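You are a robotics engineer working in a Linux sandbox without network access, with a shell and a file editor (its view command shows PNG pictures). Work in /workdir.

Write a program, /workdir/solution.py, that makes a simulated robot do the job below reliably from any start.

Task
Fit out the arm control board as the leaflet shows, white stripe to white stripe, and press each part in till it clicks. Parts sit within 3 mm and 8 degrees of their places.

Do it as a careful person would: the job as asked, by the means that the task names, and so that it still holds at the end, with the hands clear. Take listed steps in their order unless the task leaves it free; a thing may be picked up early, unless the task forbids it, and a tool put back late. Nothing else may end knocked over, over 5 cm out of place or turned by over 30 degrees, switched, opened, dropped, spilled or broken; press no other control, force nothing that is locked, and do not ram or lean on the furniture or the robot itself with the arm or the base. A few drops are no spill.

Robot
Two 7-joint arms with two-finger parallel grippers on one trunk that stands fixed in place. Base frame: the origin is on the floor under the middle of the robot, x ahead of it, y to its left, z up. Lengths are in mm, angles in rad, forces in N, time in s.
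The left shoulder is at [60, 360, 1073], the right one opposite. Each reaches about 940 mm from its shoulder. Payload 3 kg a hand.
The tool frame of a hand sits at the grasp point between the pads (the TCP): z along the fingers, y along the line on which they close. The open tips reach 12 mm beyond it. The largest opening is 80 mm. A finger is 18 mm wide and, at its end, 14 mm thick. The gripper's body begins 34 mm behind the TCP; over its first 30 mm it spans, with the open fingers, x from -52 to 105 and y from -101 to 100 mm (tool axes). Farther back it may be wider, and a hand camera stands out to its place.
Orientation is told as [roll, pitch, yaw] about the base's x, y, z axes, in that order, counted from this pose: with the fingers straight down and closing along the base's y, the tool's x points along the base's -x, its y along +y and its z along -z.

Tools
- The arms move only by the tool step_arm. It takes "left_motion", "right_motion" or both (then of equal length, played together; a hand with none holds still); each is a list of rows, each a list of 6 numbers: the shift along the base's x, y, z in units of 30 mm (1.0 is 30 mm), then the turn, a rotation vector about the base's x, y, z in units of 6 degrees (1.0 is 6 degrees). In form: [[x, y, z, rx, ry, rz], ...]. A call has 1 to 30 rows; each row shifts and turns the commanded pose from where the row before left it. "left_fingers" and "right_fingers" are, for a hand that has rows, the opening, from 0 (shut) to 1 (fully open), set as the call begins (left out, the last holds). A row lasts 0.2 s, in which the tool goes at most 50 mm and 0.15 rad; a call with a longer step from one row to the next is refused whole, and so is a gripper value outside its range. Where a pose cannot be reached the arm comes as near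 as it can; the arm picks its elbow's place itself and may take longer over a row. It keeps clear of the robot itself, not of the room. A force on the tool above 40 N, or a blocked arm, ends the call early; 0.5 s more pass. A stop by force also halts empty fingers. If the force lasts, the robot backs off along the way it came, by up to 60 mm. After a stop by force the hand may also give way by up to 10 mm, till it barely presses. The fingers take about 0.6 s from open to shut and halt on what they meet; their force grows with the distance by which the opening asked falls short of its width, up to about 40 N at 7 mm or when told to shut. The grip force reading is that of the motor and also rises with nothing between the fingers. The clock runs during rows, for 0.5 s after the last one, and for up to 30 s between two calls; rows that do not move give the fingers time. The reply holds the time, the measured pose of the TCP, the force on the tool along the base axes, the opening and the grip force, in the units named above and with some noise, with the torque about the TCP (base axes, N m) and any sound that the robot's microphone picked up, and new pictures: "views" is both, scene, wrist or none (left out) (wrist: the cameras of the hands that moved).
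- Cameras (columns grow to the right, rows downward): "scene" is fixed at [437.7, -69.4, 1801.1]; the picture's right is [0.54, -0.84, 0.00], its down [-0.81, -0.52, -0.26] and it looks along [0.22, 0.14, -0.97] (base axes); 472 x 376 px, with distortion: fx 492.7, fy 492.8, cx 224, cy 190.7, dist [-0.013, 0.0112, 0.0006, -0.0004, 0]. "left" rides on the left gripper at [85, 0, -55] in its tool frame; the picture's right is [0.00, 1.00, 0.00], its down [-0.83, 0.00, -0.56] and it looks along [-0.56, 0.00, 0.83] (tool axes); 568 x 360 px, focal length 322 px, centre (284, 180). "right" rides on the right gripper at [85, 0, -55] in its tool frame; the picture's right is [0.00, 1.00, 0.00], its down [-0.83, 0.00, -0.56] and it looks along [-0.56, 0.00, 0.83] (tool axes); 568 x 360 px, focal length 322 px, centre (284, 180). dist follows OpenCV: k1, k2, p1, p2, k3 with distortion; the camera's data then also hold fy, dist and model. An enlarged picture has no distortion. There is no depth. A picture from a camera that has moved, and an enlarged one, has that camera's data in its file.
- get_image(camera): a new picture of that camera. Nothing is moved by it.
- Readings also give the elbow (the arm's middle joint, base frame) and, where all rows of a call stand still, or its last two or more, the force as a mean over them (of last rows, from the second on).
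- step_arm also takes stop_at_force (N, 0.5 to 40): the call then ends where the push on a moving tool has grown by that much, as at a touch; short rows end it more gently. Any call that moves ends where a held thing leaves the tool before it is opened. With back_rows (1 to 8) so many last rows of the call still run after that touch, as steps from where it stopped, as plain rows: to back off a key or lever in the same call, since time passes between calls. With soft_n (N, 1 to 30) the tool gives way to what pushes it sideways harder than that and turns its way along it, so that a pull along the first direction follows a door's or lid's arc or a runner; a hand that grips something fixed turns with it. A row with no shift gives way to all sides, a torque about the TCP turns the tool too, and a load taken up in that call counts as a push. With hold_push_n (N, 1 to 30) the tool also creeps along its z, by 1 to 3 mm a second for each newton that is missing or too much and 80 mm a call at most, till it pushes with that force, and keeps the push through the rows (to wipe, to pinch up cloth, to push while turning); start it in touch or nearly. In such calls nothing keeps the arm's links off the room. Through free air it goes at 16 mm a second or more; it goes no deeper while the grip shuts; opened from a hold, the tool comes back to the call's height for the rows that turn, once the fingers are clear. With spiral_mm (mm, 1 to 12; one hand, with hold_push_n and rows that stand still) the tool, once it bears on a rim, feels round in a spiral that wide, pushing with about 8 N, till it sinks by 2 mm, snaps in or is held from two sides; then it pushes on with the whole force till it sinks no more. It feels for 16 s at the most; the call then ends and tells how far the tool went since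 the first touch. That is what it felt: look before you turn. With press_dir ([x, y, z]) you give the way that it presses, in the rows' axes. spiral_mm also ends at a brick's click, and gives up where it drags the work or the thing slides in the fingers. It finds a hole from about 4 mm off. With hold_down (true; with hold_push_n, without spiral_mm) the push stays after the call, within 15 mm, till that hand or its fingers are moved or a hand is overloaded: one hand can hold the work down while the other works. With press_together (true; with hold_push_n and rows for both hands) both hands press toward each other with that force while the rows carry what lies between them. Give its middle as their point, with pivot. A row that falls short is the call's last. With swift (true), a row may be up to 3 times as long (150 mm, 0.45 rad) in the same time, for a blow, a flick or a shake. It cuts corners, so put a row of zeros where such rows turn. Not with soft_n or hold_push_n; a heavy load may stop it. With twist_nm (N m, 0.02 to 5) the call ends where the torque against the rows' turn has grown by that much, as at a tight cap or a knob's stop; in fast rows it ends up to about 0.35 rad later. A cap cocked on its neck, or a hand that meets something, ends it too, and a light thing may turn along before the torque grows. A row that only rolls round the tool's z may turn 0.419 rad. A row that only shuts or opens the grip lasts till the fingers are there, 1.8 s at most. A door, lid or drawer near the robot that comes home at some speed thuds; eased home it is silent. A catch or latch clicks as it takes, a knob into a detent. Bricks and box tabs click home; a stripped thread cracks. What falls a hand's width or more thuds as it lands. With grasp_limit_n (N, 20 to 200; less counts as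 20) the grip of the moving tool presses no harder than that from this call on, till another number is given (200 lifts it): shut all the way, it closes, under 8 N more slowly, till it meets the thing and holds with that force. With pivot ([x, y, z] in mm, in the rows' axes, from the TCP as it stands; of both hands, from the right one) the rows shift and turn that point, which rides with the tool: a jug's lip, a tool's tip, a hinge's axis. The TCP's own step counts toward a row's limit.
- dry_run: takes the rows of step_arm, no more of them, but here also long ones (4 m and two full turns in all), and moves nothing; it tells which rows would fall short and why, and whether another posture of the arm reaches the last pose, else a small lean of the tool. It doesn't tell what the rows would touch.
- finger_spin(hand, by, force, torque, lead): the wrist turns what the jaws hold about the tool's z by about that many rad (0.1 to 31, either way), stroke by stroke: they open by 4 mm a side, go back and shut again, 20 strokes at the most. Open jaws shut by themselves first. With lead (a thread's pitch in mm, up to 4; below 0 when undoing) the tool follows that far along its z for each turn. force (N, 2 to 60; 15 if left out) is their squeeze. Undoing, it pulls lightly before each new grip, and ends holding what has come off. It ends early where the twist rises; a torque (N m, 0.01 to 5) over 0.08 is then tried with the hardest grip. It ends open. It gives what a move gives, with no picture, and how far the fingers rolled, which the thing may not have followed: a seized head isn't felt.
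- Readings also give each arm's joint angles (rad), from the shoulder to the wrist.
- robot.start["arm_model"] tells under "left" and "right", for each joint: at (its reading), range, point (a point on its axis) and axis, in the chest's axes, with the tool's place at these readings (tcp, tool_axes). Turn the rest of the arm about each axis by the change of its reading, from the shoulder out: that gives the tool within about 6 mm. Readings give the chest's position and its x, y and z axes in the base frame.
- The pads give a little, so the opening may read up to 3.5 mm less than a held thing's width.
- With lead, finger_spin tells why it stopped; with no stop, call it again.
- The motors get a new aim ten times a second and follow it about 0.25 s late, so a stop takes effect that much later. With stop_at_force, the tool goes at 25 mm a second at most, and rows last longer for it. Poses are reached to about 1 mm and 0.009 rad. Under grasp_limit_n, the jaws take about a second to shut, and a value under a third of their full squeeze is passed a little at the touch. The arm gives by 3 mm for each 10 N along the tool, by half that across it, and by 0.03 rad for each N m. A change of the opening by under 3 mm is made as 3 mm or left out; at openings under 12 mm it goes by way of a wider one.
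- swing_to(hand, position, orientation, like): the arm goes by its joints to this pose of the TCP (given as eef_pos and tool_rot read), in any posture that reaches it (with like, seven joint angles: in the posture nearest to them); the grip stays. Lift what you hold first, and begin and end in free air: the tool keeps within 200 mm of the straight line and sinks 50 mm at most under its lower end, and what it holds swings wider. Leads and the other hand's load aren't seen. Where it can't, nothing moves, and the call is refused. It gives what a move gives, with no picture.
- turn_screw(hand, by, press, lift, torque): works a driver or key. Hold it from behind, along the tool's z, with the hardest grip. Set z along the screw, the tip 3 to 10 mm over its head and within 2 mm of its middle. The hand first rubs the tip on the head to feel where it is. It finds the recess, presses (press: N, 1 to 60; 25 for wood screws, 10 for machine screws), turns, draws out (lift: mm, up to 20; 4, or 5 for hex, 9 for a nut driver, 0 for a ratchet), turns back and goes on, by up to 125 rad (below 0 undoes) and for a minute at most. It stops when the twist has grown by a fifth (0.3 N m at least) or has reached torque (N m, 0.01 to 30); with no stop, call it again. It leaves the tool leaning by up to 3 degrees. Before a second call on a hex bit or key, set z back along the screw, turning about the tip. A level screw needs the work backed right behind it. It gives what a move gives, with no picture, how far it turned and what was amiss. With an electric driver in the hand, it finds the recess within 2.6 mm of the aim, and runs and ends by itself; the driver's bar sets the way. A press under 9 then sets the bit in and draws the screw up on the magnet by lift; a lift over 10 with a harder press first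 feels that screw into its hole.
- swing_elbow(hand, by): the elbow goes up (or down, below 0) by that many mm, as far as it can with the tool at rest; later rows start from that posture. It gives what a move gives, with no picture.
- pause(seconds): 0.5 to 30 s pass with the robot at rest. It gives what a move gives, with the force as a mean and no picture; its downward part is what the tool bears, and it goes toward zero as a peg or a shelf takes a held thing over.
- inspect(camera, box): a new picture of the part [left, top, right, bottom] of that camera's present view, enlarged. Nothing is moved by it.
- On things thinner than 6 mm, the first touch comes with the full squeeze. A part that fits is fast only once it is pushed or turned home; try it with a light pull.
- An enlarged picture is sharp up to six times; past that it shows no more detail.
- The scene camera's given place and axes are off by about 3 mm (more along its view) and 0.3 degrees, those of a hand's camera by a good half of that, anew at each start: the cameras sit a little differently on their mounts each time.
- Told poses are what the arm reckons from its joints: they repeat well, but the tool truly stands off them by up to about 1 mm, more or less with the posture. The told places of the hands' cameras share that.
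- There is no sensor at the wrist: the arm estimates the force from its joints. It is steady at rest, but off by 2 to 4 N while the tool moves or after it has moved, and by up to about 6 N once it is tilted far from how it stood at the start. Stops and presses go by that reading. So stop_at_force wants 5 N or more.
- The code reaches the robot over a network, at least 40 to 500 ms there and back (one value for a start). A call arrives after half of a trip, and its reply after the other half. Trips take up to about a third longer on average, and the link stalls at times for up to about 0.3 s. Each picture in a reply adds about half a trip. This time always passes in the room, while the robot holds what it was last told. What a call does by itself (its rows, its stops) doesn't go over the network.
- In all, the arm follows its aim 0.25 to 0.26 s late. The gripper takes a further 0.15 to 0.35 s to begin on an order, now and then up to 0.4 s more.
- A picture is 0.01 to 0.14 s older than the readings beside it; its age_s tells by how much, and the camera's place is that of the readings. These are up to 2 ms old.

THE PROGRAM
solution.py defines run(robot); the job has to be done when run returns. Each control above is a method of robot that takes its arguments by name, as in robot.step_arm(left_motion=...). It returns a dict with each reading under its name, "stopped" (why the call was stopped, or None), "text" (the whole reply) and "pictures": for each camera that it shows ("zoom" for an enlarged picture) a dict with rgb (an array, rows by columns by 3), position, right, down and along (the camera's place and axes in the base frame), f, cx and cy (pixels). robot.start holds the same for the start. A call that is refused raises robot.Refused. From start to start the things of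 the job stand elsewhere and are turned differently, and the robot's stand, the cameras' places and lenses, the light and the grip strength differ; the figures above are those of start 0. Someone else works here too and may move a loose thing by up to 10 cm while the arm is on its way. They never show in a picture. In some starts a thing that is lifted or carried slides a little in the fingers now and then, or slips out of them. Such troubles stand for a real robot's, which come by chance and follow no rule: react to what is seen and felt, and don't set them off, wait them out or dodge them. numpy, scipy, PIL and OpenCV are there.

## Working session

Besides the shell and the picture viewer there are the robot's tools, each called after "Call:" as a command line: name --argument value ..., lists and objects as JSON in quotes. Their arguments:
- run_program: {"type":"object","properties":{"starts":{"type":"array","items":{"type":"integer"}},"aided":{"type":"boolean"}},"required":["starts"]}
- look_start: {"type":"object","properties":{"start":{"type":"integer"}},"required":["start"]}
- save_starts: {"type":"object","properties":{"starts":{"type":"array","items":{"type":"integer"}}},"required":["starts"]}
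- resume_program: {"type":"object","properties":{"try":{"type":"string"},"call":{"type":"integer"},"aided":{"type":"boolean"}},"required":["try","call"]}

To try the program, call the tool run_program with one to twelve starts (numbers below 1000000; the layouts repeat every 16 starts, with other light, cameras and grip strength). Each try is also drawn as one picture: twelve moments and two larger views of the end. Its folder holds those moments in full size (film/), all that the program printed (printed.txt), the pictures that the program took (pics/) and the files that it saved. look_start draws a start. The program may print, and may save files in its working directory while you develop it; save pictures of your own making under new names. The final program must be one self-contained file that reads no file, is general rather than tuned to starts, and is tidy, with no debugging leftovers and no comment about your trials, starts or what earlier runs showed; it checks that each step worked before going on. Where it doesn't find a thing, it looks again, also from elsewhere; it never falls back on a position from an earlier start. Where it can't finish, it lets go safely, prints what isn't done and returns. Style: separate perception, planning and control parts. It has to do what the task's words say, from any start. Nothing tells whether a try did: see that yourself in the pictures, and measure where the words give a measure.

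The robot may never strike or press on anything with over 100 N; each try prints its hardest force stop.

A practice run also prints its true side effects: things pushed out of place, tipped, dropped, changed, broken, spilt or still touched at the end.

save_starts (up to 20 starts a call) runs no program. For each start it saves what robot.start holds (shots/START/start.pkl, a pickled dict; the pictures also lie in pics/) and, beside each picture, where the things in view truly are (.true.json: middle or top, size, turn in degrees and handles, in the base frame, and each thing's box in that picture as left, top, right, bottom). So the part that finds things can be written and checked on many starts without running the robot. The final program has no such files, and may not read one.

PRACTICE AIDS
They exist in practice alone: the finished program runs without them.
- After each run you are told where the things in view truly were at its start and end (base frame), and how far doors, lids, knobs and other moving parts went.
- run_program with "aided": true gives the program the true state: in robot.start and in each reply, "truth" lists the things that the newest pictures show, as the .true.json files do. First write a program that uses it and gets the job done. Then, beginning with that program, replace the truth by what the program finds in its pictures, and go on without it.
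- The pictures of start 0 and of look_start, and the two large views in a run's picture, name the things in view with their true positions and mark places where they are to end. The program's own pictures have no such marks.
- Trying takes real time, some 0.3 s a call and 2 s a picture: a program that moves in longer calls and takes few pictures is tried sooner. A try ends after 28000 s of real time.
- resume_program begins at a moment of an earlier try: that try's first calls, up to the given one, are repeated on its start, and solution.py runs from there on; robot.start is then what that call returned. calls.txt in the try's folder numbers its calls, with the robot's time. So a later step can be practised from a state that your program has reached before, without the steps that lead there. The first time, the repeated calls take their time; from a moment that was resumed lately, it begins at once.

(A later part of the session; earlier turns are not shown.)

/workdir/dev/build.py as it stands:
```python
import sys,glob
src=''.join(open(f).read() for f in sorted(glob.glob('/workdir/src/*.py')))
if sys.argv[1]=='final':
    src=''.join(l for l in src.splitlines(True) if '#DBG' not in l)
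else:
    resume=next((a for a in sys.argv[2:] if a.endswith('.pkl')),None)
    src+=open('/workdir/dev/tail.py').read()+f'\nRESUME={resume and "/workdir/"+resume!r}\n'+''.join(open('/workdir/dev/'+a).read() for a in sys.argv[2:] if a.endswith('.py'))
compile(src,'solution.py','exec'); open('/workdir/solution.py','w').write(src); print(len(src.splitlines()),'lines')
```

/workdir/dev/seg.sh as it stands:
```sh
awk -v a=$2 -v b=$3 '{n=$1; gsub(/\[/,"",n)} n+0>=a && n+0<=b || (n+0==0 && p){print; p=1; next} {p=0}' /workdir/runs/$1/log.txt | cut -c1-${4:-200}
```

Call:
resume_program --try "018_start20" --call 317 --aided true

```text
start 20: the program ran to its end; ended at 750 s after 42 calls; force stops 0; side effects: none; picture: runs/019_start20/film.png
truly, at the start (base frame, mm): stepper driver middle [748.0, 14.0, 750.0], turned 36.0 degrees; motor plug middle [771.0, 120.0, 747.0], turned -106.0 degrees; stepper driver middle [558.0, -56.0, 756.0], turned 23.0 degrees; motor plug middle [726.0, 112.0, 752.0], turned -23.0 degrees; stepper driver middle [542.0, -101.0, 750.0], turned 153.0 degrees; motor plug middle [735.0, 264.0, 747.0], turned 142.0 degrees; stepper driver middle [428.0, -59.0, 750.0], turned -147.0 degrees; motor plug middle [535.0, 28.0, 747.0], turned -95.0 degrees; arming plug middle [753.0, -124.0, 747.0], turned -20.0 degrees; blade fuse middle [510.0, -130.0, 744.0], turned -78.0 degrees; blade fuse middle [437.0, -255.0, 744.0], turned 79.0 degrees; plug-in relay middle [472.0, -128.0, 750.0], turned 161.0 degrees; plug-in relay middle [728.0, -70.0, 758.0], turned -80.0 degrees; processor module middle [630.0, -322.0, 749.0], turned -31.0 degrees; network module middle [589.0, 120.0, 752.0], turned 75.0 degrees; cooling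 fan middle [446.0, 88.0, 762.0], turned 167.0 degrees
truly, at the end (base frame, mm): stepper driver middle [748.0, 14.0, 750.0], turned 36.0 degrees; motor plug middle [699.0, 24.0, 773.0], turned -90.0 degrees; stepper driver middle [558.0, -56.0, 756.0], turned 23.0 degrees; motor plug middle [699.0, -57.0, 773.0], turned -90.0 degrees; stepper driver middle [542.0, -101.0, 750.0], turned 153.0 degrees; motor plug middle [699.0, -17.0, 773.0], turned -90.0 degrees; stepper driver middle [428.0, -59.0, 750.0], turned -147.0 degrees; motor plug middle [699.0, 64.0, 773.0], turned -90.0 degrees; arming plug middle [753.0, -124.0, 747.0], turned -20.0 degrees; blade fuse middle [510.0, -130.0, 744.0], turned -78.0 degrees; plug-in relay middle [472.0, -128.0, 750.0], turned 161.0 degrees; plug-in relay middle [728.0, -70.0, 758.0], turned -80.0 degrees; network module middle [589.0, 120.0, 752.0], turned 75.0 degrees; cooling fan middle [446.0, 88.0, 762.0], turned 167.0 degrees; leaflet middle [908.0, 11.0, 873.0], turned -91.0 degrees; line sensor middle [586.0, 528.0, 769.0], turned -90.0 degrees
```

```bash
cd /workdir; cut -c1-260 runs/019_start20/log.txt
```

```text
[0 0s] restored /workdir/runs/018_start20/ck/317.pkl
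[0 1s] PUT DOWN right
[1 3s] no route right [668.9 -47.4 970.8] [ 530.3 -219.8  811.7] [ 2.9 -0.8 -2.   1.8  1.5 -0.6 -0.2]
[11 22s] inspect 2 motor plug [ 530.4 -219.6  767.2] sc 2656 sup 0.73 like 0.62 riv 0.86  | true motor pl [0.4 0.4 0.2] tilt 1/0
[11 25s] PICK right motor plug [ 530.4 -219.6  767.2] cost 0.54  area 132.98 lean 0.92
[14 29s] confirm 1 motor plug [ 530.  -219.6  767.2] sc 1033 sup 0.65 like 0.53 riv 0.00 moved [-0.4  0.1  0. ] 1deg | true motor pl [0.  0.4 0.2] tilt 0/0
[19 32s] approach left 0.91 [-0.4  1.2  0.2] [0.  0.5 1.  1.5 2. ]
[20 33s] closed 9.30 width 10.00 [-0.3  1.3  0.2]
[22 36s] examine 1 motor plug [ 529.9 -220.1  813.7] sc 908 sup 0.65 like 0.61 riv 0.00 moved [-0.4 -0.1  0.1] 1deg | true motor pl [-0.1  0.9  0.7] tilt 1/1
[22 36s] INSERT right motor plug at (54, -42) on the board
[26 43s] examine 2 motor plug [698.5 -57.  809.6] sc 1134 sup 0.71 like 0.74 riv 0.00 moved [-0.3 -0.4 -0.7] 1deg | true motor pl [-0.5 -0.   0.6] tilt 0/0
[26 43s] hover off [-0.   0.2 26.8] 0.62
[30 48s] examine 2 motor plug [698.9 -56.  781.9] sc 796 sup 0.67 like 0.65 riv 0.00 moved [ 0.1  1.3 -0.8] 1deg | true motor pl [-0.1  1.  -0.1] tilt 0/1
[30 48s] hover off [ 0.3  1.1 -0.9] 0.33
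[36 57s]    push [0.2 0.9 3.6] [-4.2 -0.7  8.2] 9.3
[37 58s]    push [0.  1.4 1.5] [-3.2  1.1 11.2] 9.3
[38 59s]   >> None | heard: snap
[38 59s]    push [ 0.   1.5 -1.3] [-2.9  0.2 14.7] 9.3
[39 60s]    eased [ 0.1  1.5 -1.2] [ 0.4  3.6 -2.1]
[42 63s] seated 1 motor plug [698.6 -57.5 773.9] sc 591 sup 0.77 like 0.80 riv 0.00 moved [-0.  -0.3  0. ] 0deg | true motor pl [-0.4 -0.5  0.9] tilt 0/0
[42 63s] END calltime 51.35 cpu 12.14 MB 229
```

```bash
cd /workdir; awk '{print $1,$4,$9,$10}' tmp/mon.txt | awk 'NR%4==0' | head -30; pgrep -fa mon | head; python dev/build.py dev
```

```text
21:17:47 1592 17 1.60
21:21:47 1887 17 1.80
21:25:47 2078 17 1.33
21:29:47 2071 15 1.34
21:33:48 1958 14 2.18
21:37:48 1824 11 1.14
21:41:48 1634 10 1.53
21:45:48 660 4 1.25
21:49:48 661 3 1.00
21:53:48 352 1 0.20
21:57:48 345 1 0.07
22:01:49 370 3 0.03
2403 [kdamond.0]
2465 lines
```

Call:
run_program --starts '[25,26,27,28,29,31,34,36,39,40]' --aided true

```text
start 25: the program ran to its end; ended at 2248 s after 991 calls; force stops 0; side effects: none; picture: runs/020_start25/film.png
truly, at the start (base frame, mm): stepper driver middle [674.0, -19.0, 758.0], turned 10.0 degrees; motor plug middle [701.0, 40.0, 747.0], turned 163.0 degrees; stepper driver middle [643.0, 54.0, 758.0], turned 22.0 degrees; motor plug middle [737.0, 102.0, 746.0], turned 61.0 degrees; stepper driver middle [409.0, 47.0, 750.0], turned 121.0 degrees; motor plug middle [380.0, 148.0, 747.0], turned -28.0 degrees; motor plug middle [404.0, -3.0, 747.0], turned -100.0 degrees; arming plug middle [388.0, -240.0, 747.0], turned 138.0 degrees; blade fuse middle [406.0, -294.0, 744.0], turned -27.0 degrees; blade fuse middle [623.0, -193.0, 749.0], turned 101.0 degrees; plug-in relay middle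 [568.0, -344.0, 750.0], turned 36.0 degrees; plug-in relay middle [430.0, -176.0, 750.0], turned -15.0 degrees; processor module middle [366.0, -131.0, 750.0], turned -52.0 degrees; network module middle [478.0, -362.0, 750.0], turned 10.0 degrees; cooling fan middle [488.0, -72.0, 760.0], turned -103.0 degrees; blue roller middle [490.0, -522.0, 759.0], turned 0.0 degrees
truly, at the end (base frame, mm): stepper driver middle [609.0, -27.0, 774.0], turned -90.0 degrees; motor plug middle [649.0, -107.0, 773.0], turned -90.0 degrees; stepper driver middle [609.0, -107.0, 774.0], turned -90.0 degrees; motor plug middle [649.0, -26.0, 773.0], turned -90.0 degrees; stepper driver middle [609.0, -67.0, 774.0], turned -90.0 degrees; motor plug middle [649.0, 13.0, 773.0], turned -90.0 degrees; stepper driver middle [609.0, 13.0, 774.0], turned -90.0 degrees; motor plug middle [649.0, -67.0, 773.0], turned -90.0 degrees; arming plug middle [649.0, -149.0, 778.0], turned -90.0 degrees; blade fuse middle [615.0, -148.0, 772.0], turned 90.0 degrees; blade fuse middle [583.0, -149.0, 772.0], turned 90.0 degrees; plug-in relay middle [551.0, -117.0, 774.0], turned -90.0 degrees; plug-in relay middle [551.0, -77.0, 773.0], turned -90.0 degrees; processor module middle [555.0, 13.0, 771.0], turned -90.0 degrees; network module middle [551.0, -32.0, 771.0], turned -90.0 degrees; cooling fan middle [609.0, -47.0, 783.0], turned 90.0 degrees
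relay at (-44, -52) on the board: the arm was stopped on its way

start 26: the program ran to its end; ended at 1801 s after 918 calls; force stops 0; side effects: none; picture: runs/020_start26/film.png
truly, at the start (base frame, mm): stepper driver middle [623.0, 364.0, 750.0], turned -154.0 degrees; motor plug middle [360.0, 236.0, 747.0], turned 130.0 degrees; stepper driver middle [445.0, 131.0, 753.0], turned -168.0 degrees; motor plug middle [451.0, 385.0, 747.0], turned 154.0 degrees; stepper driver middle [658.0, 160.0, 750.0], turned 33.0 degrees; stepper driver middle [314.0, 278.0, 750.0], turned -141.0 degrees; motor plug middle [568.0, 382.0, 747.0], turned 50.0 degrees; arming plug middle [521.0, -41.0, 754.0], turned 140.0 degrees; blade fuse middle [417.0, -22.0, 744.0], turned 176.0 degrees; blade fuse middle [662.0, 36.0, 744.0], turned 159.0 degrees; plug-in relay middle [425.0, 24.0, 750.0], turned -51.0 degrees; plug-in relay middle [650.0, 90.0, 750.0], turned 81.0 degrees; network module middle [322.0, 61.0, 750.0], turned 14.0 degrees; cooling fan middle [377.0, 148.0, 763.0], turned 11.0 degrees; ball caster middle [488.0, 548.0, 760.0], turned -90.0 degrees; radio board middle [546.0, 550.0, 779.0], turned -90.0 degrees
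truly, at the end (base frame, mm): stepper driver middle [559.0, 43.0, 774.0], turned -90.0 degrees; motor plug middle [599.0, 83.0, 773.0], turned -90.0 degrees; stepper driver middle [559.0, 123.0, 774.0], turned -90.0 degrees; motor plug middle [599.0, 123.0, 773.0], turned -90.0 degrees; stepper driver middle [559.0, 83.0, 774.0], turned -90.0 degrees; motor plug middle [599.0, 43.0, 773.0], turned -90.0 degrees; stepper driver middle [559.0, 163.0, 774.0], turned -90.0 degrees; motor plug middle [599.0, 163.0, 773.0], turned -90.0 degrees; arming plug middle [599.0, 1.0, 778.0], turned -90.0 degrees; blade fuse middle [565.0, 1.0, 772.0], turned 90.0 degrees; blade fuse middle [533.0, 1.0, 772.0], turned 90.0 degrees; plug-in relay middle [501.0, 33.0, 773.0], turned 90.0 degrees; plug-in relay middle [501.0, 73.0, 774.0], turned 90.0 degrees; processor module middle [505.0, 163.0, 770.0], turned -90.0 degrees; network module middle [501.0, 118.0, 771.0], turned -90.0 degrees; cooling fan middle [559.0, 103.0, 783.0], turned 90.0 degrees

start 27: the program ran to its end; ended at 1802 s after 924 calls; force stops 0; side effects: none; picture: runs/020_start27/film.png
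truly, at the start (base frame, mm): stepper driver middle [806.0, 231.0, 750.0], turned -28.0 degrees; motor plug middle [805.0, -112.0, 747.0], turned -165.0 degrees; stepper driver middle [677.0, 225.0, 750.0], turned 86.0 degrees; motor plug middle [487.0, 162.0, 747.0], turned 175.0 degrees; stepper driver middle [594.0, -78.0, 752.0], turned 174.0 degrees; motor plug middle [631.0, 231.0, 747.0], turned 115.0 degrees; stepper driver middle [568.0, -157.0, 750.0], turned -118.0 degrees; motor plug middle [485.0, 65.0, 747.0], turned 85.0 degrees; arming plug middle [794.0, -183.0, 750.0], turned 123.0 degrees; blade fuse middle [470.0, -7.0, 744.0], turned 3.0 degrees; blade fuse middle [796.0, -343.0, 744.0], turned 48.0 degrees; plug-in relay middle [815.0, 5.0, 750.0], turned -47.0 degrees; plug-in relay middle [630.0, -374.0, 749.0], turned -88.0 degrees; processor module middle [563.0, -345.0, 754.0], turned 42.0 degrees; network module middle [684.0, -372.0, 749.0], turned 59.0 degrees; cooling fan middle [550.0, 35.0, 763.0], turned -93.0 degrees
truly, at the end (base frame, mm): stepper driver middle [709.0, -107.0, 774.0], turned -90.0 degrees; motor plug middle [749.0, -106.0, 773.0], turned -90.0 degrees; stepper driver middle [709.0, -27.0, 774.0], turned -90.0 degrees; motor plug middle [749.0, 14.0, 773.0], turned -90.0 degrees; stepper driver middle [709.0, -67.0, 774.0], turned -90.0 degrees; motor plug middle [749.0, -67.0, 773.0], turned -90.0 degrees; stepper driver middle [709.0, 13.0, 774.0], turned -90.0 degrees; motor plug middle [749.0, -26.0, 773.0], turned -90.0 degrees; arming plug middle [749.0, -148.0, 778.0], turned -90.0 degrees; blade fuse middle [715.0, -149.0, 772.0], turned -90.0 degrees; blade fuse middle [683.0, -149.0, 772.0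], turned 90.0 degrees; plug-in relay middle [651.0, -117.0, 774.0], turned -90.0 degrees; plug-in relay middle [651.0, -77.0, 774.0], turned 90.0 degrees; processor module middle [655.0, 13.0, 770.0], turned -90.0 degrees; network module middle [651.0, -32.0, 770.0], turned -90.0 degrees; cooling fan middle [709.0, -47.0, 783.0], turned -90.0 degrees
10 A fuse at (20, -84) on the board: the other hand did not close on the part
10 A fuse at (20, -84) on the board: the 10 A fuse slipped from the fingers

start 28: the program ran to its end; ended at 1793 s after 872 calls; force stops 0; side effects: none; picture: runs/020_start28/film.png
truly, at the start (base frame, mm): stepper driver middle [510.0, 65.0, 758.0], turned 29.0 degrees; motor plug middle [645.0, 309.0, 747.0], turned -141.0 degrees; stepper driver middle [412.0, 146.0, 750.0], turned 180.0 degrees; motor plug middle [722.0, 189.0, 747.0], turned 164.0 degrees; stepper driver middle [455.0, 125.0, 750.0], turned 115.0 degrees; motor plug middle [401.0, 214.0, 747.0], turned 12.0 degrees; stepper driver middle [459.0, -74.0, 750.0], turned -57.0 degrees; motor plug middle [709.0, 316.0, 747.0], turned 166.0 degrees; arming plug middle [649.0, -241.0, 747.0], turned -74.0 degrees; blade fuse middle [531.0, -254.0, 744.0], turned 96.0 degrees; blade fuse middle [385.0, -68.0, 744.0], turned -103.0 degrees; plug-in relay middle [717.0, -188.0, 754.0], turned 128.0 degrees; plug-in relay middle [700.0, -251.0, 750.0], turned -88.0 degrees; processor module middle [494.0, -10.0, 753.0], turned -131.0 degrees; network module middle [402.0, 33.0, 753.0], turned 145.0 degrees; cooling fan middle [647.0, -94.0, 763.0], turned 11.0 degrees
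truly, at the end (base frame, mm): stepper driver middle [609.0, -7.0, 774.0], turned -90.0 degrees; motor plug middle [649.0, 33.0, 773.0], turned -90.0 degrees; stepper driver middle [609.0, 113.0, 774.0], turned -90.0 degrees; motor plug middle [649.0, -7.0, 773.0], turned -90.0 degrees; stepper driver middle [609.0, 33.0, 774.0], turned -90.0 degrees; motor plug middle [649.0, 114.0, 773.0], turned -90.0 degrees; stepper driver middle [609.0, 73.0, 774.0], turned -90.0 degrees; motor plug middle [649.0, 73.0, 773.0], turned -90.0 degrees; arming plug middle [649.0, -48.0, 778.0], turned -90.0 degrees; blade fuse middle [615.0, -49.0, 772.0], turned 90.0 degrees; blade fuse middle [583.0, -49.0, 772.0], turned 90.0 degrees; plug-in relay middle [551.0, 23.0, 774.0], turned 90.0 degrees; plug-in relay middle [551.0, -17.0, 774.0], turned 90.0 degrees; processor module middle [555.0, 113.0, 770.0], turned -90.0 degrees; network module middle [551.0, 68.0, 770.0], turned -90.0 degrees; cooling fan middle [609.0, 53.0, 783.0], turned -90.0 degrees

start 29: the program ran to its end; ended at 1766 s after 901 calls; force stops 2, the hardest at 40 N; side effects: none; picture: runs/020_start29/film.png
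truly, at the start (base frame, mm): stepper driver middle [797.0, 106.0, 750.0], turned -80.0 degrees; motor plug middle [506.0, 191.0, 747.0], turned 44.0 degrees; stepper driver middle [696.0, 166.0, 754.0], turned 124.0 degrees; motor plug middle [549.0, 131.0, 747.0], turned 136.0 degrees; stepper driver middle [668.0, -94.0, 754.0], turned -93.0 degrees; motor plug middle [471.0, 202.0, 747.0], turned -95.0 degrees; stepper driver middle [501.0, 303.0, 750.0], turned 116.0 degrees; motor plug middle [638.0, 337.0, 747.0], turned -72.0 degrees; arming plug middle [830.0, -218.0, 747.0], turned 25.0 degrees; blade fuse middle [546.0, -82.0, 744.0], turned -30.0 degrees; blade fuse middle [608.0, -37.0, 752.0], turned 64.0 degrees; plug-in relay middle [624.0, -235.0, 754.0], turned 0.0 degrees; plug-in relay middle [502.0, 75.0, 750.0], turned -168.0 degrees; processor module middle [802.0, -25.0, 750.0], turned 90.0 degrees; network module middle [810.0, -77.0, 750.0], turned 146.0 degrees; cooling fan middle [520.0, -13.0, 757.0], turned 131.0 degrees
truly, at the end (base frame, mm): stepper driver middle [709.0, 73.0, 774.0], turned -91.0 degrees; motor plug middle [749.0, 33.0, 773.0], turned -90.0 degrees; stepper driver middle [709.0, -7.0, 774.0], turned -90.0 degrees; motor plug middle [749.0, 113.0, 773.0], turned -90.0 degrees; stepper driver middle [709.0, 33.0, 774.0], turned -90.0 degrees; motor plug middle [749.0, 73.0, 773.0], turned -90.0 degrees; stepper driver middle [709.0, 113.0, 774.0], turned -90.0 degrees; motor plug middle [749.0, -7.0, 773.0], turned -90.0 degrees; arming plug middle [749.0, -49.0, 778.0], turned -90.0 degrees; blade fuse middle [715.0, -49.0, 772.0], turned 90.0 degrees; blade fuse middle [683.0, -49.0, 772.0], turned 90.0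 degrees; plug-in relay middle [651.0, 23.0, 774.0], turned 90.0 degrees; plug-in relay middle [651.0, -17.0, 774.0], turned 90.0 degrees; processor module middle [655.0, 113.0, 771.0], turned -90.0 degrees; network module middle [651.0, 68.0, 770.0], turned -90.0 degrees; cooling fan middle [709.0, 53.0, 783.0], turned 90.0 degrees
purple stepper driver at (14, -42) on the board: the part did not click
purple stepper driver at (14, -42) on the board: the part did not click

start 31: the program ran to its end; ended at 2063 s after 930 calls; force stops 0; side effects: none; picture: runs/020_start31/film.png
truly, at the start (base frame, mm): stepper driver middle [457.0, 266.0, 750.0], turned -41.0 degrees; motor plug middle [523.0, 98.0, 747.0], turned 162.0 degrees; stepper driver middle [550.0, -37.0, 753.0], turned 180.0 degrees; motor plug middle [579.0, 113.0, 753.0], turned -134.0 degrees; stepper driver middle [526.0, -112.0, 750.0], turned -91.0 degrees; motor plug middle [457.0, 172.0, 747.0], turned -8.0 degrees; stepper driver middle [602.0, 273.0, 750.0], turned 35.0 degrees; motor plug middle [451.0, 23.0, 747.0], turned 96.0 degrees; arming plug middle [687.0, -312.0, 747.0], turned 47.0 degrees; blade fuse middle [502.0, 56.0, 744.0], turned 119.0 degrees; blade fuse middle [622.0, -141.0, 749.0], turned 166.0 degrees; plug-in relay middle [567.0, -287.0, 754.0], turned 28.0 degrees; plug-in relay middle [743.0, -127.0, 753.0], turned -13.0 degrees; processor module middle [461.0, 73.0, 750.0], turned -135.0 degrees; network module middle [428.0, -35.0, 750.0], turned -134.0 degrees; cooling fan middle [440.0, -189.0, 757.0], turned -66.0 degrees
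truly, at the end (base frame, mm): stepper driver middle [659.0, 63.0, 774.0], turned -90.0 degrees; motor plug middle [699.0, 64.0, 773.0], turned -90.0 degrees; stepper driver middle [659.0, 23.0, 774.0], turned -90.0 degrees; motor plug middle [699.0, -57.0, 773.0], turned -90.0 degrees; stepper driver middle [659.0, -17.0, 774.0], turned -90.0 degrees; motor plug middle [699.0, -16.0, 773.0], turned -90.0 degrees; stepper driver middle [659.0, -57.0, 774.0], turned -90.0 degrees; motor plug middle [699.0, 23.0, 773.0], turned -90.0 degrees; arming plug middle [699.0, -99.0, 778.0], turned -90.0 degrees; blade fuse middle [665.0, -99.0, 772.0], turned 90.0 degrees; blade fuse middle [633.0, -99.0, 772.0], turned -90.0 degrees; plug-in relay middle [601.0, -27.0, 774.0], turned 90.0 degrees; plug-in relay middle [601.0, -67.0, 774.0], turned 90.0 degrees; processor module middle [605.0, 63.0, 771.0], turned -90.0 degrees; network module middle [601.0, 18.0, 770.0], turned -90.0 degrees; cooling fan middle [659.0, 3.0, 783.0], turned -90.0 degrees

start 34: the program ran to its end; ended at 1874 s after 917 calls; force stops 0; side effects: none; picture: runs/020_start34/film.png
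truly, at the start (base frame, mm): stepper driver middle [400.0, 222.0, 750.0], turned -10.0 degrees; motor plug middle [618.0, 373.0, 745.0], turned -175.0 degrees; stepper driver middle [504.0, 317.0, 750.0], turned -82.0 degrees; motor plug middle [394.0, 303.0, 747.0], turned -174.0 degrees; stepper driver middle [662.0, 171.0, 752.0], turned 94.0 degrees; motor plug middle [382.0, 77.0, 747.0], turned -128.0 degrees; stepper driver middle [568.0, 328.0, 750.0], turned -19.0 degrees; motor plug middle [642.0, 308.0, 747.0], turned 4.0 degrees; arming plug middle [587.0, -96.0, 751.0], turned 47.0 degrees; blade fuse middle [476.0, 105.0, 744.0], turned -73.0 degrees; plug-in relay middle [570.0, -245.0, 750.0], turned 32.0 degrees; plug-in relay middle [509.0, 4.0, 758.0], turned 99.0 degrees; processor module middle [720.0, -16.0, 750.0], turned -154.0 degrees; network module middle [466.0, -64.0, 750.0], turned 43.0 degrees; cooling fan middle [375.0, -102.0, 762.0], turned -120.0 degrees; leaflet middle [861.0, 1.0, 873.0], turned -92.0 degrees
truly, at the end (base frame, mm): stepper driver middle [609.0, 73.0, 774.0], turned -90.0 degrees; motor plug middle [649.0, 113.0, 773.0], turned -90.0 degrees; stepper driver middle [609.0, -7.0, 774.0], turned -90.0 degrees; motor plug middle [649.0, -7.0, 773.0], turned -90.0 degrees; stepper driver middle [609.0, 33.0, 774.0], turned -90.0 degrees; motor plug middle [649.0, 73.0, 773.0], turned -90.0 degrees; stepper driver middle [609.0, 113.0, 774.0], turned -90.0 degrees; motor plug middle [649.0, 33.0, 773.0], turned -90.0 degrees; arming plug middle [649.0, -49.0, 778.0], turned -90.0 degrees; blade fuse middle [615.0, -49.0, 772.0], turned 90.0 degrees; blade fuse middle [583.0, -49.0, 772.0], turned 90.0 degrees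; plug-in relay middle [551.0, 23.0, 773.0], turned 90.0 degrees; plug-in relay middle [551.0, -17.0, 773.0], turned 90.0 degrees; processor module middle [555.0, 113.0, 771.0], turned -90.0 degrees; network module middle [551.0, 68.0, 771.0], turned -90.0 degrees; cooling fan middle [609.0, 53.0, 783.0], turned -90.0 degrees
motor plug at (54, 38) on the board: something is in the way of the part
motor plug at (54, 38) on the board: the motor plug slipped from the fingers

start 36: the program ran to its end; ended at 1744 s after 888 calls; force stops 0; side effects: none; picture: runs/020_start36/film.png
truly, at the start (base frame, mm): stepper driver middle [748.0, 14.0, 750.0], turned 36.0 degrees; motor plug middle [771.0, 120.0, 747.0], turned -106.0 degrees; stepper driver middle [558.0, -56.0, 756.0], turned 23.0 degrees; motor plug middle [726.0, 112.0, 752.0], turned -23.0 degrees; stepper driver middle [542.0, -101.0, 750.0], turned 153.0 degrees; motor plug middle [735.0, 264.0, 747.0], turned 142.0 degrees; stepper driver middle [428.0, -59.0, 750.0], turned -147.0 degrees; motor plug middle [535.0, 28.0, 747.0], turned -95.0 degrees; arming plug middle [753.0, -124.0, 747.0], turned -20.0 degrees; blade fuse middle [510.0, -130.0, 744.0], turned -78.0 degrees; blade fuse middle [437.0, -255.0, 744.0], turned 79.0 degrees; plug-in relay middle [472.0, -128.0, 750.0], turned 161.0 degrees; plug-in relay middle [728.0, -70.0, 758.0], turned -80.0 degrees; processor module middle [630.0, -322.0, 749.0], turned -31.0 degrees; network module middle [589.0, 120.0, 752.0], turned 75.0 degrees; cooling fan middle [446.0, 88.0, 762.0], turned 167.0 degrees
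truly, at the end (base frame, mm): stepper driver middle [659.0, -57.0, 774.0], turned -90.0 degrees; motor plug middle [699.0, 64.0, 773.0], turned -90.0 degrees; stepper driver middle [659.0, 23.0, 774.0], turned -90.0 degrees; motor plug middle [699.0, -56.0, 773.0], turned -90.0 degrees; stepper driver middle [659.0, -17.0, 774.0], turned -90.0 degrees; motor plug middle [699.0, -16.0, 773.0], turned -90.0 degrees; stepper driver middle [659.0, 63.0, 774.0], turned -90.0 degrees; motor plug middle [699.0, 24.0, 773.0], turned -90.0 degrees; arming plug middle [699.0, -99.0, 778.0], turned -90.0 degrees; blade fuse middle [665.0, -99.0, 772.0], turned 90.0 degrees; blade fuse middle [633.0, -99.0, 772.0], turned 90.0 degrees; plug-in relay middle [601.0, -27.0, 773.0], turned 90.0 degrees; plug-in relay middle [601.0, -67.0, 773.0], turned -90.0 degrees; processor module middle [605.0, 63.0, 771.0], turned -90.0 degrees; network module middle [601.0, 18.0, 771.0], turned -89.0 degrees; cooling fan middle [659.0, 3.0, 783.0], turned -90.0 degrees
red stepper driver at (14, -2) on the board: the fingers did not close on the part

start 39: the program ran to its end; ended at 1794 s after 938 calls; force stops 0; side effects: none; picture: runs/020_start39/film.png
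truly, at the start (base frame, mm): stepper driver middle [655.0, 215.0, 754.0], turned 88.0 degrees; motor plug middle [768.0, 345.0, 747.0], turned -64.0 degrees; stepper driver middle [452.0, 262.0, 750.0], turned -61.0 degrees; motor plug middle [524.0, 129.0, 747.0], turned 7.0 degrees; stepper driver middle [452.0, 185.0, 750.0], turned 76.0 degrees; motor plug middle [700.0, 217.0, 750.0], turned 180.0 degrees; stepper driver middle [597.0, 393.0, 748.0], turned 71.0 degrees; motor plug middle [561.0, 74.0, 755.0], turned -13.0 degrees; arming plug middle [588.0, -45.0, 751.0], turned -19.0 degrees; blade fuse middle [473.0, -197.0, 744.0], turned -157.0 degrees; blade fuse middle [764.0, 90.0, 744.0], turned -118.0 degrees; plug-in relay middle [542.0, 175.0, 751.0], turned 148.0 degrees; plug-in relay middle [687.0, -218.0, 749.0], turned 104.0 degrees; processor module middle [483.0, -21.0, 750.0], turned -93.0 degrees; network module middle [456.0, 32.0, 752.0], turned -169.0 degrees; cooling fan middle [432.0, -72.0, 762.0], turned 1.0 degrees
truly, at the end (base frame, mm): stepper driver middle [659.0, 43.0, 774.0], turned -90.0 degrees; motor plug middle [699.0, 123.0, 773.0], turned -90.0 degrees; stepper driver middle [659.0, 163.0, 774.0], turned -90.0 degrees; motor plug middle [699.0, 84.0, 773.0], turned -90.0 degrees; stepper driver middle [659.0, 83.0, 774.0], turned -90.0 degrees; motor plug middle [699.0, 164.0, 773.0], turned -90.0 degrees; stepper driver middle [659.0, 123.0, 774.0], turned -90.0 degrees; motor plug middle [699.0, 44.0, 773.0], turned -90.0 degrees; arming plug middle [699.0, 1.0, 778.0], turned -90.0 degrees; blade fuse middle [665.0, 1.0, 772.0], turned 90.0 degrees; blade fuse middle [633.0, 1.0, 772.0], turned 90.0 degrees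; plug-in relay middle [601.0, 73.0, 774.0], turned 90.0 degrees; plug-in relay middle [601.0, 33.0, 773.0], turned 90.0 degrees; processor module middle [605.0, 163.0, 770.0], turned -90.0 degrees; network module middle [601.0, 118.0, 770.0], turned -90.0 degrees; cooling fan middle [659.0, 103.0, 783.0], turned -90.0 degrees
motor plug at (54, 78) on the board: the arm was stopped on its way
motor plug at (54, 78) on the board: the motor plug slipped from the fingers
purple stepper driver at (14, -42) on the board: the arm was stopped on its way
purple stepper driver at (14, -42) on the board: the purple stepper driver slipped from the fingers

start 40: the program ran to its end; ended at 1898 s after 981 calls; force stops 0; side effects: none; picture: runs/020_start40/film.png
truly, at the start (base frame, mm): stepper driver middle [655.0, 100.0, 750.0], turned 69.0 degrees; motor plug middle [424.0, 117.0, 747.0], turned 179.0 degrees; stepper driver middle [373.0, 120.0, 750.0], turned -11.0 degrees; motor plug middle [576.0, 260.0, 747.0], turned -137.0 degrees; stepper driver middle [466.0, -135.0, 758.0], turned -116.0 degrees; motor plug middle [478.0, 280.0, 747.0], turned -23.0 degrees; stepper driver middle [385.0, -116.0, 750.0], turned 17.0 degrees; motor plug middle [347.0, 13.0, 747.0], turned 38.0 degrees; arming plug middle [387.0, -295.0, 747.0], turned 8.0 degrees; blade fuse middle [676.0, -24.0, 744.0], turned 123.0 degrees; blade fuse middle [465.0, 72.0, 752.0], turned 10.0 degrees; plug-in relay middle [644.0, 14.0, 750.0], turned 177.0 degrees; plug-in relay middle [379.0, 74.0, 750.0], turned 28.0 degrees; processor module middle [682.0, -292.0, 750.0], turned -65.0 degrees; network module middle [660.0, -48.0, 750.0], turned 9.0 degrees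; cooling fan middle [455.0, -60.0, 766.0], turned 101.0 degrees
truly, at the end (base frame, mm): stepper driver middle [559.0, -57.0, 774.0], turned -90.0 degrees; motor plug middle [599.0, 23.0, 773.0], turned -90.0 degrees; stepper driver middle [559.0, 23.0, 774.0], turned -90.0 degrees; motor plug middle [599.0, -16.0, 773.0], turned -90.0 degrees; stepper driver middle [559.0, -17.0, 774.0], turned -90.0 degrees; motor plug middle [599.0, 64.0, 773.0], turned -90.0 degrees; stepper driver middle [559.0, 63.0, 774.0], turned -90.0 degrees; motor plug middle [599.0, -56.0, 773.0], turned -90.0 degrees; arming plug middle [599.0, -99.0, 778.0], turned -90.0 degrees; blade fuse middle [565.0, -98.0, 772.0], turned 90.0 degrees; blade fuse middle [533.0, -99.0, 772.0], turned 90.0 degrees; plug-in relay middle [501.0, -67.0, 774.0], turned 90.0 degrees; plug-in relay middle [501.0, -27.0, 773.0], turned 90.0 degrees; processor module middle [505.0, 63.0, 771.0], turned -90.0 degrees; network module middle [501.0, 18.0, 771.0], turned -90.0 degrees; cooling fan middle [559.0, 3.0, 783.0], turned 90.0 degrees
```

```bash
cd /workdir; cp -r src tmp/src_backup2; export OPENBLAS_NUM_THREADS=1; python dev/brief.py 020 | grep -E '^==|!!|\[[0-9]+ stopped.*(limit|left the)' | cut -c1-420; grep -hE "swing|swung|short|no route|wiggle" runs/020*/log.txt | sed 's/^\[[0-9]* [0-9]*s\] *//' | awk '{print $1}' | sort | uniq -c
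```

```text
== 020_start25
 671:pickR(relay,2.9) pass1.4 insL <706 exam sup0.59 like0.71 d0.6 12deg> insL <712 exam sup0.74 like0.77 d1.1 12deg> insL [714 stopped in row 10 (right hand): the arm was blocked (arm near the robot's body) | ] !! relay at (-44, -52) on the board: the arm was stopped on its way
 !! [991 1827s] END calltime 1478.74 cpu 218.29 MB 407
== 020_start26
 !! [918 1613s] END calltime 1265.38 cpu 209.22 MB 397
== 020_start27
 657:pickL(10 A f,2.9) pass1.1 <671 exam sup0.41 like0.41 d3.6 14deg> [672 stopped in row 1 (left hand): the held thing left the tool | ] !! 10 A fuse at (20, -84) on the board: the other hand did not close on the part
 !! 10 A fuse at (20, -84) on the board: the 10 A fuse slipped from the fingers
 !! [924 1566s] END calltime 1245.92 cpu 195.98 MB 409
== 020_start28
 !! [872 1575s] END calltime 1240.03 cpu 193.64 MB 388
== 020_start29
 203:pickL(motor ,2.7) [212 stopped in row 13 (left hand): the force on the tool passed its limit at 40 N (the readings are from after the stop) ] pass1.2 <220 exam sup0.65 like0.60 d4.7 2deg> insR 10 14 16 seated
 433:pickL(purple,2.1,aside) <446 exam sup0.69 like0.86 d2.4 15deg> down 454:pickL(purple,3.2) pass1.3 insR 9 13 19 26 33 !! purple stepper driver at (14, -42) on the board: the part did not click
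 insR 8 15 22 28 33 [522 stopped in row 2 (right hand): the force on the tool passed its limit at 40 N (the readings are from after the stop) ] 3 !! purple stepper driver at (14, -42) on the board: the part did not click
 !! [901 1584s] END calltime 1256.20 cpu 188.94 MB 388
== 020_start31
 !! [930 1757s] END calltime 1407.05 cpu 218.12 MB 400
== 020_start34
 150:pickL(motor ,2.2) pass1.1 insR [179 stopped in row 9 (right hand): the held thing left the tool | ] !! motor plug at (54, 38) on the board: something is in the way of the part
 !! motor plug at (54, 38) on the board: the motor plug slipped from the fingers
 !! [917 1693s] END calltime 1329.29 cpu 213.58 MB 405
== 020_start36
 415:pickR(red st,4.0) [420 stopped in row 11 (right hand): the force on the tool changed by as much as was asked | ] !! red stepper driver at (14, -2) on the board: the fingers did not close on the part
 !! [888 1568s] END calltime 1216.17 cpu 200.79 MB 393
== 020_start39
 102:pickL(motor ,3.5) pass2.4 insR [124 stopped in row 19 (right hand): the held thing left the tool | ] !! motor plug at (54, 78) on the board: the arm was stopped on its way
 !! motor plug at (54, 78) on the board: the motor plug slipped from the fingers
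 508:pickL(purple,5.1) <520 exam sup0.51 like0.62 d1.0 7deg> pass1.3 [521 stopped in row 11 (left hand): the held thing left the tool | ] !! purple stepper driver at (14, -42) on the board: the arm was stopped on its way
 !! purple stepper driver at (14, -42) on the board: the purple stepper driver slipped from the fingers
 !! [938 1604s] END calltime 1258.39 cpu 199.60 MB 405
== 020_start40
 !! [981 1714s] END calltime 1331.81 cpu 228.00 MB 413
      2 no
    113 short
    127 swing
    127 swung
     25 wiggle
```

```bash
cd /workdir; dev/seg.sh 020_start29 203 214 200; echo; dev/seg.sh 020_start29 470 560 170 | grep -v "examine\|hover" ; echo; dev/seg.sh 020_start25 698 730 200; echo;  dev/seg.sh 020_start36 415 424 200
```

```text
[203 346s] seated 1 motor plug [748.9  71.8 773.6] sc 492 sup 0.71 like 0.61 riv 0.00 moved [ 0.1 -0.2  0. ] 0deg | true motor pl [-0.1 -1.2  0.6] tilt 0/0
[203 349s] PICK left motor plug [506.7 189.9 747.4] cost 2.67  area 27.41 lean 15.32
[207 357s] confirm 1 motor plug [507.  190.8 747.3] sc 1760 sup 0.74 like 0.85 riv 0.00 moved [ 0.3  0.9 -0.2] 0deg | true motor pl [ 1.  -0.2  0.3] tilt 89/90
[212 360s]   >> stopped in row 13 (left hand): the force on the tool passed its limit at 40 N (the readings are from after the stop) | 
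[212 360s] short left 0.64 0.26 [-0.   0.5  0.4  2.6  0.4 -0.2 -1. ] [499.5 199.2 756.3]
[212 360s] approach left 1.01 [ 1.4 -1.1 -0.6] [inf 0.5 1.  1.5 2. ]
[213 361s] closed 21.10 width 22.00 [ 1.8 -1.4 -0.5]

[472 744s] take left 0.63 closed 11.70 width 13.00 [ 0.7 -2.2 -1.2] [ 2.5 -3.3  0.1]
[474 747s] INSERT right purple stepper driver at (14, -42) on the board
[490 780s]    push [0.3 0.4 3.7] [-2.9 -2.1  9.4] 11.7
[491 781s]    wiggle [0.3 0.4 3.7] [-4.7 -2.1 15.7]
[492 783s]    push [-0.5  1.   2.8] [-5.  -0.6 13. ] 11.7
[493 784s]    push [-0.7  1.   2.7] [-3.5 -2.4 19.1] 11.7
[494 785s]    push [-1.   1.   2.5] [-5.4 -0.9 26.5] 11.7
[495 787s]    push [-1.2  1.   2.5] [-7.  -3.3 33.2] 11.7
[496 788s]    eased [-1.8  0.6  3.4] [-1.  -1.4 -2.1]
purple stepper driver at (14, -42) on the board: the part did not click
[497 790s] INSERT right purple stepper driver at (14, -42) on the board
[512 815s]    push [0.9 0.6 4.2] [-0.5 -1.   8.1] 11.7
[513 816s]    wiggle [0.9 0.6 4.2] [-5.2 -3.6 17.1]
[514 818s]    push [2.  1.  4.3] [-0.9 -1.1 14.8] 11.7
[515 819s]    wiggle [2.  1.  4.3] [-4.6 -3.  22. ]
[516 821s]    push [2.3 1.5 4.2] [-2.   0.9 21.8] 11.7
[517 823s]    wiggle [2.3 1.5 4.2] [-4.1 -1.6 30. ]
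[518 825s]    push [3.2 2.1 4.1] [ 0.5 -1.1 27.5] 11.7
[519 826s]    wiggle [3.3 2.1 4.1] [-4.4 -2.6 33.8]
[520 828s]    push [3.9 2.4 4.1] [-0.5 -0.1 32.9] 12.1
[521 829s]    wiggle [3.9 2.4 4.1] [-2.5 -1.4 36.4]
[522 830s]   >> stopped in row 2 (right hand): the force on the tool passed its limit at 40 N (the readings are from after the stop) | 
[522 830s] short right 26.00 1.18 [ 0.2  1.1  0.4  1.2 -0.4  1.  -2.5] [719.7  -4.8 796.6]
[522 830s]    push [5.  2.3 4. ] [-0.3 -0.6  2.9] 12.1
[523 831s]    eased [5.  2.3 4. ] [-0.2 -0.6  2.8]
purple stepper driver at (14, -42) on the board: the part did not click
[524 833s] INSERT right purple stepper driver at (14, -42) on the board
[529 843s] INSERT right purple stepper driver at (14, -42) on the board
[548 879s]    push [-0.6 -0.2  4.2] [-3.7 -2.5  9.9] 12.1
[549 881s]    wiggle [-0.7 -0.2  4.2] [-5.  -2.2 16.4]
[550 883s]   >> None | heard: snap
[550 883s]    push [-1.1  0.2 -1. ] [-1.8  0.7  8.5] 12.1
[551 884s]    eased [-1.1  0.2 -1. ] [2.  3.1 1.4]
[554 887s] seated 1 purple ste [708.9  -7.9 774.1] sc 1211 sup 0.63 like 0.71 riv 0.00 moved [0.2 0.1 0.1] 1deg | true stepper  [-0.1 -0.9  0.1] tilt 0/0
[554 892s] PICK left processor module [800.5 -25.2 748.8] cost 2.74  area 32.53 lean 14.49
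[558 903s] confirm 1 processor  [800.5 -25.3 748.8] sc 3260 sup 0.72 like 0.90 riv 0.00 moved [-0.  -0.1  0. ] 1deg | true processo [-1.5 -0.3 -1.2] tilt 0/0
[560 906s] approach left 0.63 [ 2.8 -1.1  2.4] [0.  0.5 1.  1.5 2. ]

[698 1298s] INSERT left relay at (-44, -52) on the board
[701 1309s] examine 1 relay [ 551.3 -116.4  809.7] sc 1160 sup 0.66 like 0.75 riv 0.00 moved [-0.4  0.3 -0.4] 0deg | true plug-in  [ 1.3 -0.4 -0.3] tilt 0/0
[701 1309s] hover off [-0.   0.4 26.8] 0.45
[706 1317s] examine 1 relay [ 551.2 -116.   782.6] sc 1083 sup 0.59 like 0.71 riv 0.00 moved [-0.1  0.6  0. ] 12deg | true plug-in  [ 0.2  1.  -0.4] tilt 7/1
[707 1319s] INSERT left relay at (-44, -52) on the board
[709 1329s] short right 310.79 82.88 [-0.5 -0.2  0.9  2.7 -0.7  1.2 -0.3] [ 400.2 -376.6  947.5]
[712 1337s] examine 2 relay [ 551.5 -116.9  810.3] sc 2736 sup 0.74 like 0.77 riv 0.00 moved [0.7 0.8 0.3] 12deg | true plug-in  [0.5 0.1 0.3] tilt 8/8
[713 1339s] INSERT left relay at (-44, -52) on the board
[714 1343s]   >> stopped in row 10 (right hand): the arm was blocked (arm near the robot's body) | 
[714 1343s] short right 492.73 117.09 [-1.3 -0.1  2.3  2.9 -1.6  1.3  0.7] [ 384.1 -238.4  904. ]
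relay at (-44, -52) on the board: the arm was stopped on its way
[715 1344s] INSERT left relay at (-44, -52) on the board
[716 1349s] swing right [-1.9  0.8  1.5  2.  -0.8  1.2 -0.1] [ 519.5 -701.5 1009.7]
[717 1352s] swung [-0.7  0.1  0.1  2.1 -0.   0.9 -0.6] [ 519.7 -700.2 1009.9]
[719 1358s] examine 1 relay [ 549.8 -116.3  810.1] sc 1168 sup 0.72 like 0.74 riv 0.00 moved [0.1 0.2 0.2] 2deg | true plug-in  [-0.2 -0.3  0.1] tilt 1/0
[719 1358s] hover off [-1.5  0.1 27.2] 2.02
[724 1366s] examine 1 relay [ 551.  -115.5  782.6] sc 1084 sup 0.59 like 0.71 riv 0.00 moved [-0.1  1.4 -0.2] 11deg | true plug-in  [0.  1.5 0.6] tilt 7/1
[725 1368s] INSERT left relay at (-44, -52) on the board
[727 1379s] short right 315.08 83.78 [-0.3 -0.2  0.6  2.7 -0.8  1.2 -0.3] [ 401.4 -380.7  949.4]
[730 1387s] examine 2 relay [ 552.4 -116.8  810. ] sc 2689 sup 0.74 like 0.75 riv 0.00 moved [0.3 1.4 0. ] 12deg | true plug-in  [0.4 0.2 0. ] tilt 8/8

[415 707s] seated 1 purple ste [659.4  23.1 774.4] sc 1446 sup 0.71 like 0.74 riv 0.00 moved [0.1 0.1 0. ] 1deg | true stepper  [0.4 0.1 0.4] tilt 1/0
[415 715s] PICK right red stepper driver [ 542.1 -100.8  749.5] cost 4.00  area 22.76 lean 7.22
[417 721s] confirm 1 red steppe [ 542.5 -101.   749.5] sc 2179 sup 0.73 like 0.79 riv 0.00 moved [ 0.4 -0.2  0. ] 1deg | true stepper  [ 0.5  0.  -0.5] tilt 97/97
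[420 724s]   >> stopped in row 11 (right hand): the force on the tool changed by as much as was asked | 
[420 724s] short right 5.41 0.26 [ 1.4  0.8 -0.8  2.2  0.9  0.5  0.4] [533.5 -94.9 769.2]
[420 724s] approach left 5.95 [ 0.8  0.8 -0.1] [0.  0.5 1.  1.5 2. ]
[420 724s] closed 17.80 width 14.00 [ 0.8  0.8 -0.1]
```

```bash
cd /workdir; grep -h -B1 " short " runs/020*/log.txt | grep -v '^--' | awk '/ short /{ if (prev !~ />>/) print; } {prev=$0}' | cut -c1-140 | head -50; grep -h " swing " runs/020*/log.txt | cut -c1-120 | shuf -n 12 --random-source=/dev/zero
```

```text
[77 135s] short left 65.17 49.82 [ 1.   0.6  0.3  1.8 -1.2  0.9 -1.2] [ 344.1 -244.1  863.9]
[78 136s] short left 65.29 49.90 [ 1.   0.6  0.3  1.8 -1.2  0.9 -1.2] [ 344.2 -244.2  864. ]
[84 149s] short left 77.58 47.58 [ 0.8  0.9  0.8  1.7 -1.7  1.4 -1.5] [ 307.2 -263.5  834.4]
[85 149s] short left 77.58 47.57 [ 0.8  0.9  0.8  1.7 -1.7  1.4 -1.5] [ 307.1 -263.6  834.5]
[86 151s] short left 980.92 147.00 [ 2.1  1.  -0.9  1.9 -0.5  0.6 -1.8] [ 311.2 -242.9  838.1]
[87 152s] short left 980.87 146.90 [ 2.1  1.  -0.9  1.9 -0.5  0.6 -1.8] [ 311.6 -242.9  837.9]
[88 153s] short left 30.00 0.00 [ 2.1  1.  -0.9  1.9 -0.5  0.6 -1.8] [ 311.6 -242.9  837.9]
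[89 154s] short left 222.10 0.00 [ 2.1  1.  -0.9  1.9 -0.5  0.6 -1.8] [ 311.6 -242.9  837.9]
[94 161s] short left 58.99 45.17 [ 0.7  0.9  0.7  1.5 -1.4  1.2 -1.2] [ 359.9 -299.9  860.4]
[95 161s] short left 58.87 45.17 [ 0.7  0.9  0.7  1.5 -1.4  1.2 -1.2] [ 359.8 -299.8  860.3]
[98 168s] short left 49.00 10.48 [ 0.8  0.9  0.7  1.7 -1.7  1.5 -1.4] [ 322.6 -261.8  834.3]
[99 169s] short left 49.00 10.48 [ 0.8  0.9  0.7  1.7 -1.7  1.5 -1.4] [ 322.6 -261.8  834.3]
[100 169s] short left 46.09 42.42 [ 0.8  0.9  0.7  1.7 -1.7  1.5 -1.4] [ 322.6 -261.8  834.3]
[101 170s] short left 46.09 42.42 [ 0.8  0.9  0.7  1.7 -1.7  1.5 -1.4] [ 322.6 -261.8  834.3]
[104 176s] short left 114.32 20.75 [ 0.8  0.9  0.7  1.8 -1.6  1.7 -0.5] [ 325.6 -186.2  832.6]
[105 177s] short left 114.61 20.78 [ 0.8  0.9  0.7  1.8 -1.6  1.7 -0.5] [ 325.9 -186.   832.8]
[106 178s] short left 142.07 32.17 [ 0.8  0.9  0.7  1.8 -1.6  1.7 -0.5] [ 325.9 -186.   832.7]
[107 178s] short left 142.07 32.17 [ 0.8  0.9  0.7  1.8 -1.6  1.7 -0.5] [ 325.9 -186.   832.7]
[109 183s] short left 135.28 24.27 [ 0.8  1.   0.7  1.6 -1.5  1.8 -0.9] [ 335.3 -195.6  840.4]
[110 184s] short left 135.50 24.28 [ 0.8  0.9  0.7  1.6 -1.5  1.8 -0.9] [ 336.3 -195.8  841.6]
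[111 185s] short left 89.79 55.72 [ 0.8  0.9  0.7  1.6 -1.5  1.8 -0.9] [ 336.3 -195.8  841.6]
[112 185s] short left 89.79 55.72 [ 0.8  0.9  0.7  1.6 -1.5  1.8 -0.9] [ 336.3 -195.8  841.6]
[114 190s] short left 51.03 8.08 [ 0.8  0.9  0.8  1.7 -1.6  1.6  0.1] [ 325.1 -232.5  835.7]
[115 191s] short left 51.49 7.97 [ 0.8  0.9  0.8  1.7 -1.6  1.6  0.1] [ 325.5 -232.2  836.2]
[369 635s] short left 232.93 46.86 [-0.2  0.1  0.9  2.5 -1.1  1.2 -0.1] [436.6 193.4 929.7]
[380 653s] short left 878.67 149.03 [ 0.2  0.7  0.8  2.2 -2.   1.5 -0.2] [513.1  -4.5 845.5]
[381 655s] short left 878.58 149.09 [ 0.2  0.7  0.8  2.2 -2.   1.5 -0.2] [513.2  -4.4 845.5]
[383 658s] short left 172.80 0.13 [ 0.2  0.6  0.8  2.2 -1.9  1.5 -0.2] [486.4 -13.  887.2]
[709 1329s] short right 310.79 82.88 [-0.5 -0.2  0.9  2.7 -0.7  1.2 -0.3] [ 400.2 -376.6  947.5]
[727 1379s] short right 315.08 83.78 [-0.3 -0.2  0.6  2.7 -0.8  1.2 -0.3] [ 401.4 -380.7  949.4]
[733 1398s] short right 88.50 0.11 [ 0.1  0.   1.   2.7 -1.7  1.4 -0.1] [418.1 -88.9 971.5]
[329 559s] short left 259.23 69.40 [ 0.2 -0.2  0.2  2.7 -1.   1.2 -0.2] [407.8 371.  952.1]
[345 579s] short left 533.33 136.40 [ 0.4  0.   0.5  2.8 -1.5  1.2 -0. ] [391.2 194.7 898.1]
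[346 581s] short left 533.51 136.54 [ 0.4  0.   0.5  2.8 -1.5  1.2 -0. ] [391.3 194.5 898. ]
[348 583s] short left 122.40 0.13 [ 0.5 -0.1  0.5  2.8 -1.3  1.2 -0.1] [368.2 178.6 937.6]
[542 910s] short right 868.15 172.41 [ 0.6  0.7  0.7  2.2 -2.1  1.4 -0.3] [400.2 143.8 843.6]
[543 911s] short right 868.29 172.41 [ 0.6  0.7  0.7  2.2 -2.1  1.4 -0.3] [400.3 143.9 843.4]
[545 914s] short right 196.30 0.16 [ 0.6  0.6  0.7  2.2 -2.   1.4 -0.3] [372.2 141.3 863.7]
[317 542s] short left 222.98 52.23 [-0.2 -0.1  0.8  2.7 -1.1  1.1 -0.2] [435.7 281.8 935.9]
[330 560s] short left 557.68 136.60 [-0.2  0.3  1.1  2.6 -1.6  1.4 -0.2] [433.5 159.7 902.3]
[331 561s] short left 557.76 136.64 [-0.2  0.3  1.1  2.6 -1.6  1.4 -0.2] [433.6 159.6 902.3]
[333 563s] short left 124.60 0.13 [-0.2  0.1  1.2  2.6 -1.4  1.3 -0.2] [411.  143.6 935.4]
[373 625s] short left 177.10 36.85 [-0.1  0.1  0.9  2.6 -1.3  1.3 -0.1] [434.8 193.4 920.1]
[374 626s] short left 177.51 36.97 [-0.1  0.1  0.9  2.6 -1.3  1.3 -0.1] [434.7 193.8 920.2]
[375 627s] short left 500.22 112.31 [-0.2  0.1  0.9  2.6 -1.2  1.2 -0.1] [438.8 214.  923.8]
[469 807s] short left 217.47 42.88 [-0.1  0.2  1.   2.5 -1.1  1.3 -0.1] [435.5 159.4 926.9]
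[485 828s] short left 899.22 149.80 [ 0.3  0.7  0.7  2.1 -2.   1.5 -0.2] [513.1 -25.6 844. ]
[486 830s] short left 899.22 149.80 [ 0.3  0.7  0.7  2.1 -2.   1.5 -0.2] [513.1 -25.6 844. ]
[488 833s] short left 173.00 0.11 [ 0.3  0.6  0.8  2.2 -1.9  1.5 -0.2] [485.6 -34.2 887. ]
[789 1422s] short left 430.88 103.18 [-0.3  0.1  0.9  2.5 -1.   1.5 -0.2] [429.  284.8 939.4]
[878 1552s] swing left [-1.4  0.2  0.8  2.1 -0.2  1.  -0.5] [ 519.9  701.1 1008.6]
[90 154s] swing left [ 2.1  1.  -0.9  1.9 -0.5  0.6 -1.8] [ 311.6 -242.9  837.9]
[209 364s] swing left [-1.3  0.2  0.7  2.1 -0.1  1.  -0.5] [ 518.6  700.3 1009.3]
[279 485s] swing right [ 0.   0.2 -0.7  2.1  0.1  1.  -0.7] [ 519.9 -700.3 1010.7]
[366 625s] swing left [-1.7  0.3  1.2  2.  -0.4  1.  -0.4] [ 520.3  699.4 1010.6]
[384 659s] swing left [ 0.2  0.6  0.8  2.2 -1.9  1.5 -0.2] [486.3 -13.1 887.2]
[414 716s] swing right [ 0.2  0.2 -0.9  2.1  0.2  1.  -0.8] [ 519.9 -699.8 1009.5]
[529 932s] swing left [-1.7  0.3  1.1  2.  -0.3  1.  -0.4] [ 520.5  700.6 1010.3]
[672 1247s] swing left [ 0.1  0.2 -0.7  2.1  0.1  0.9 -0.7] [ 520.5  698.9 1008.7]
[716 1349s] swing right [-1.9  0.8  1.5  2.  -0.8  1.2 -0.1] [ 519.5 -701.5 1009.7]
[734 1399s] swing right [ 0.1  0.   1.   2.7 -1.7  1.4 -0.1] [418.1 -88.8 971.3]
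[755 1448s] swing left [-0.1  0.2 -0.6  2.1  0.1  1.  -0.7] [ 520.1  701.7 1011.6]
```

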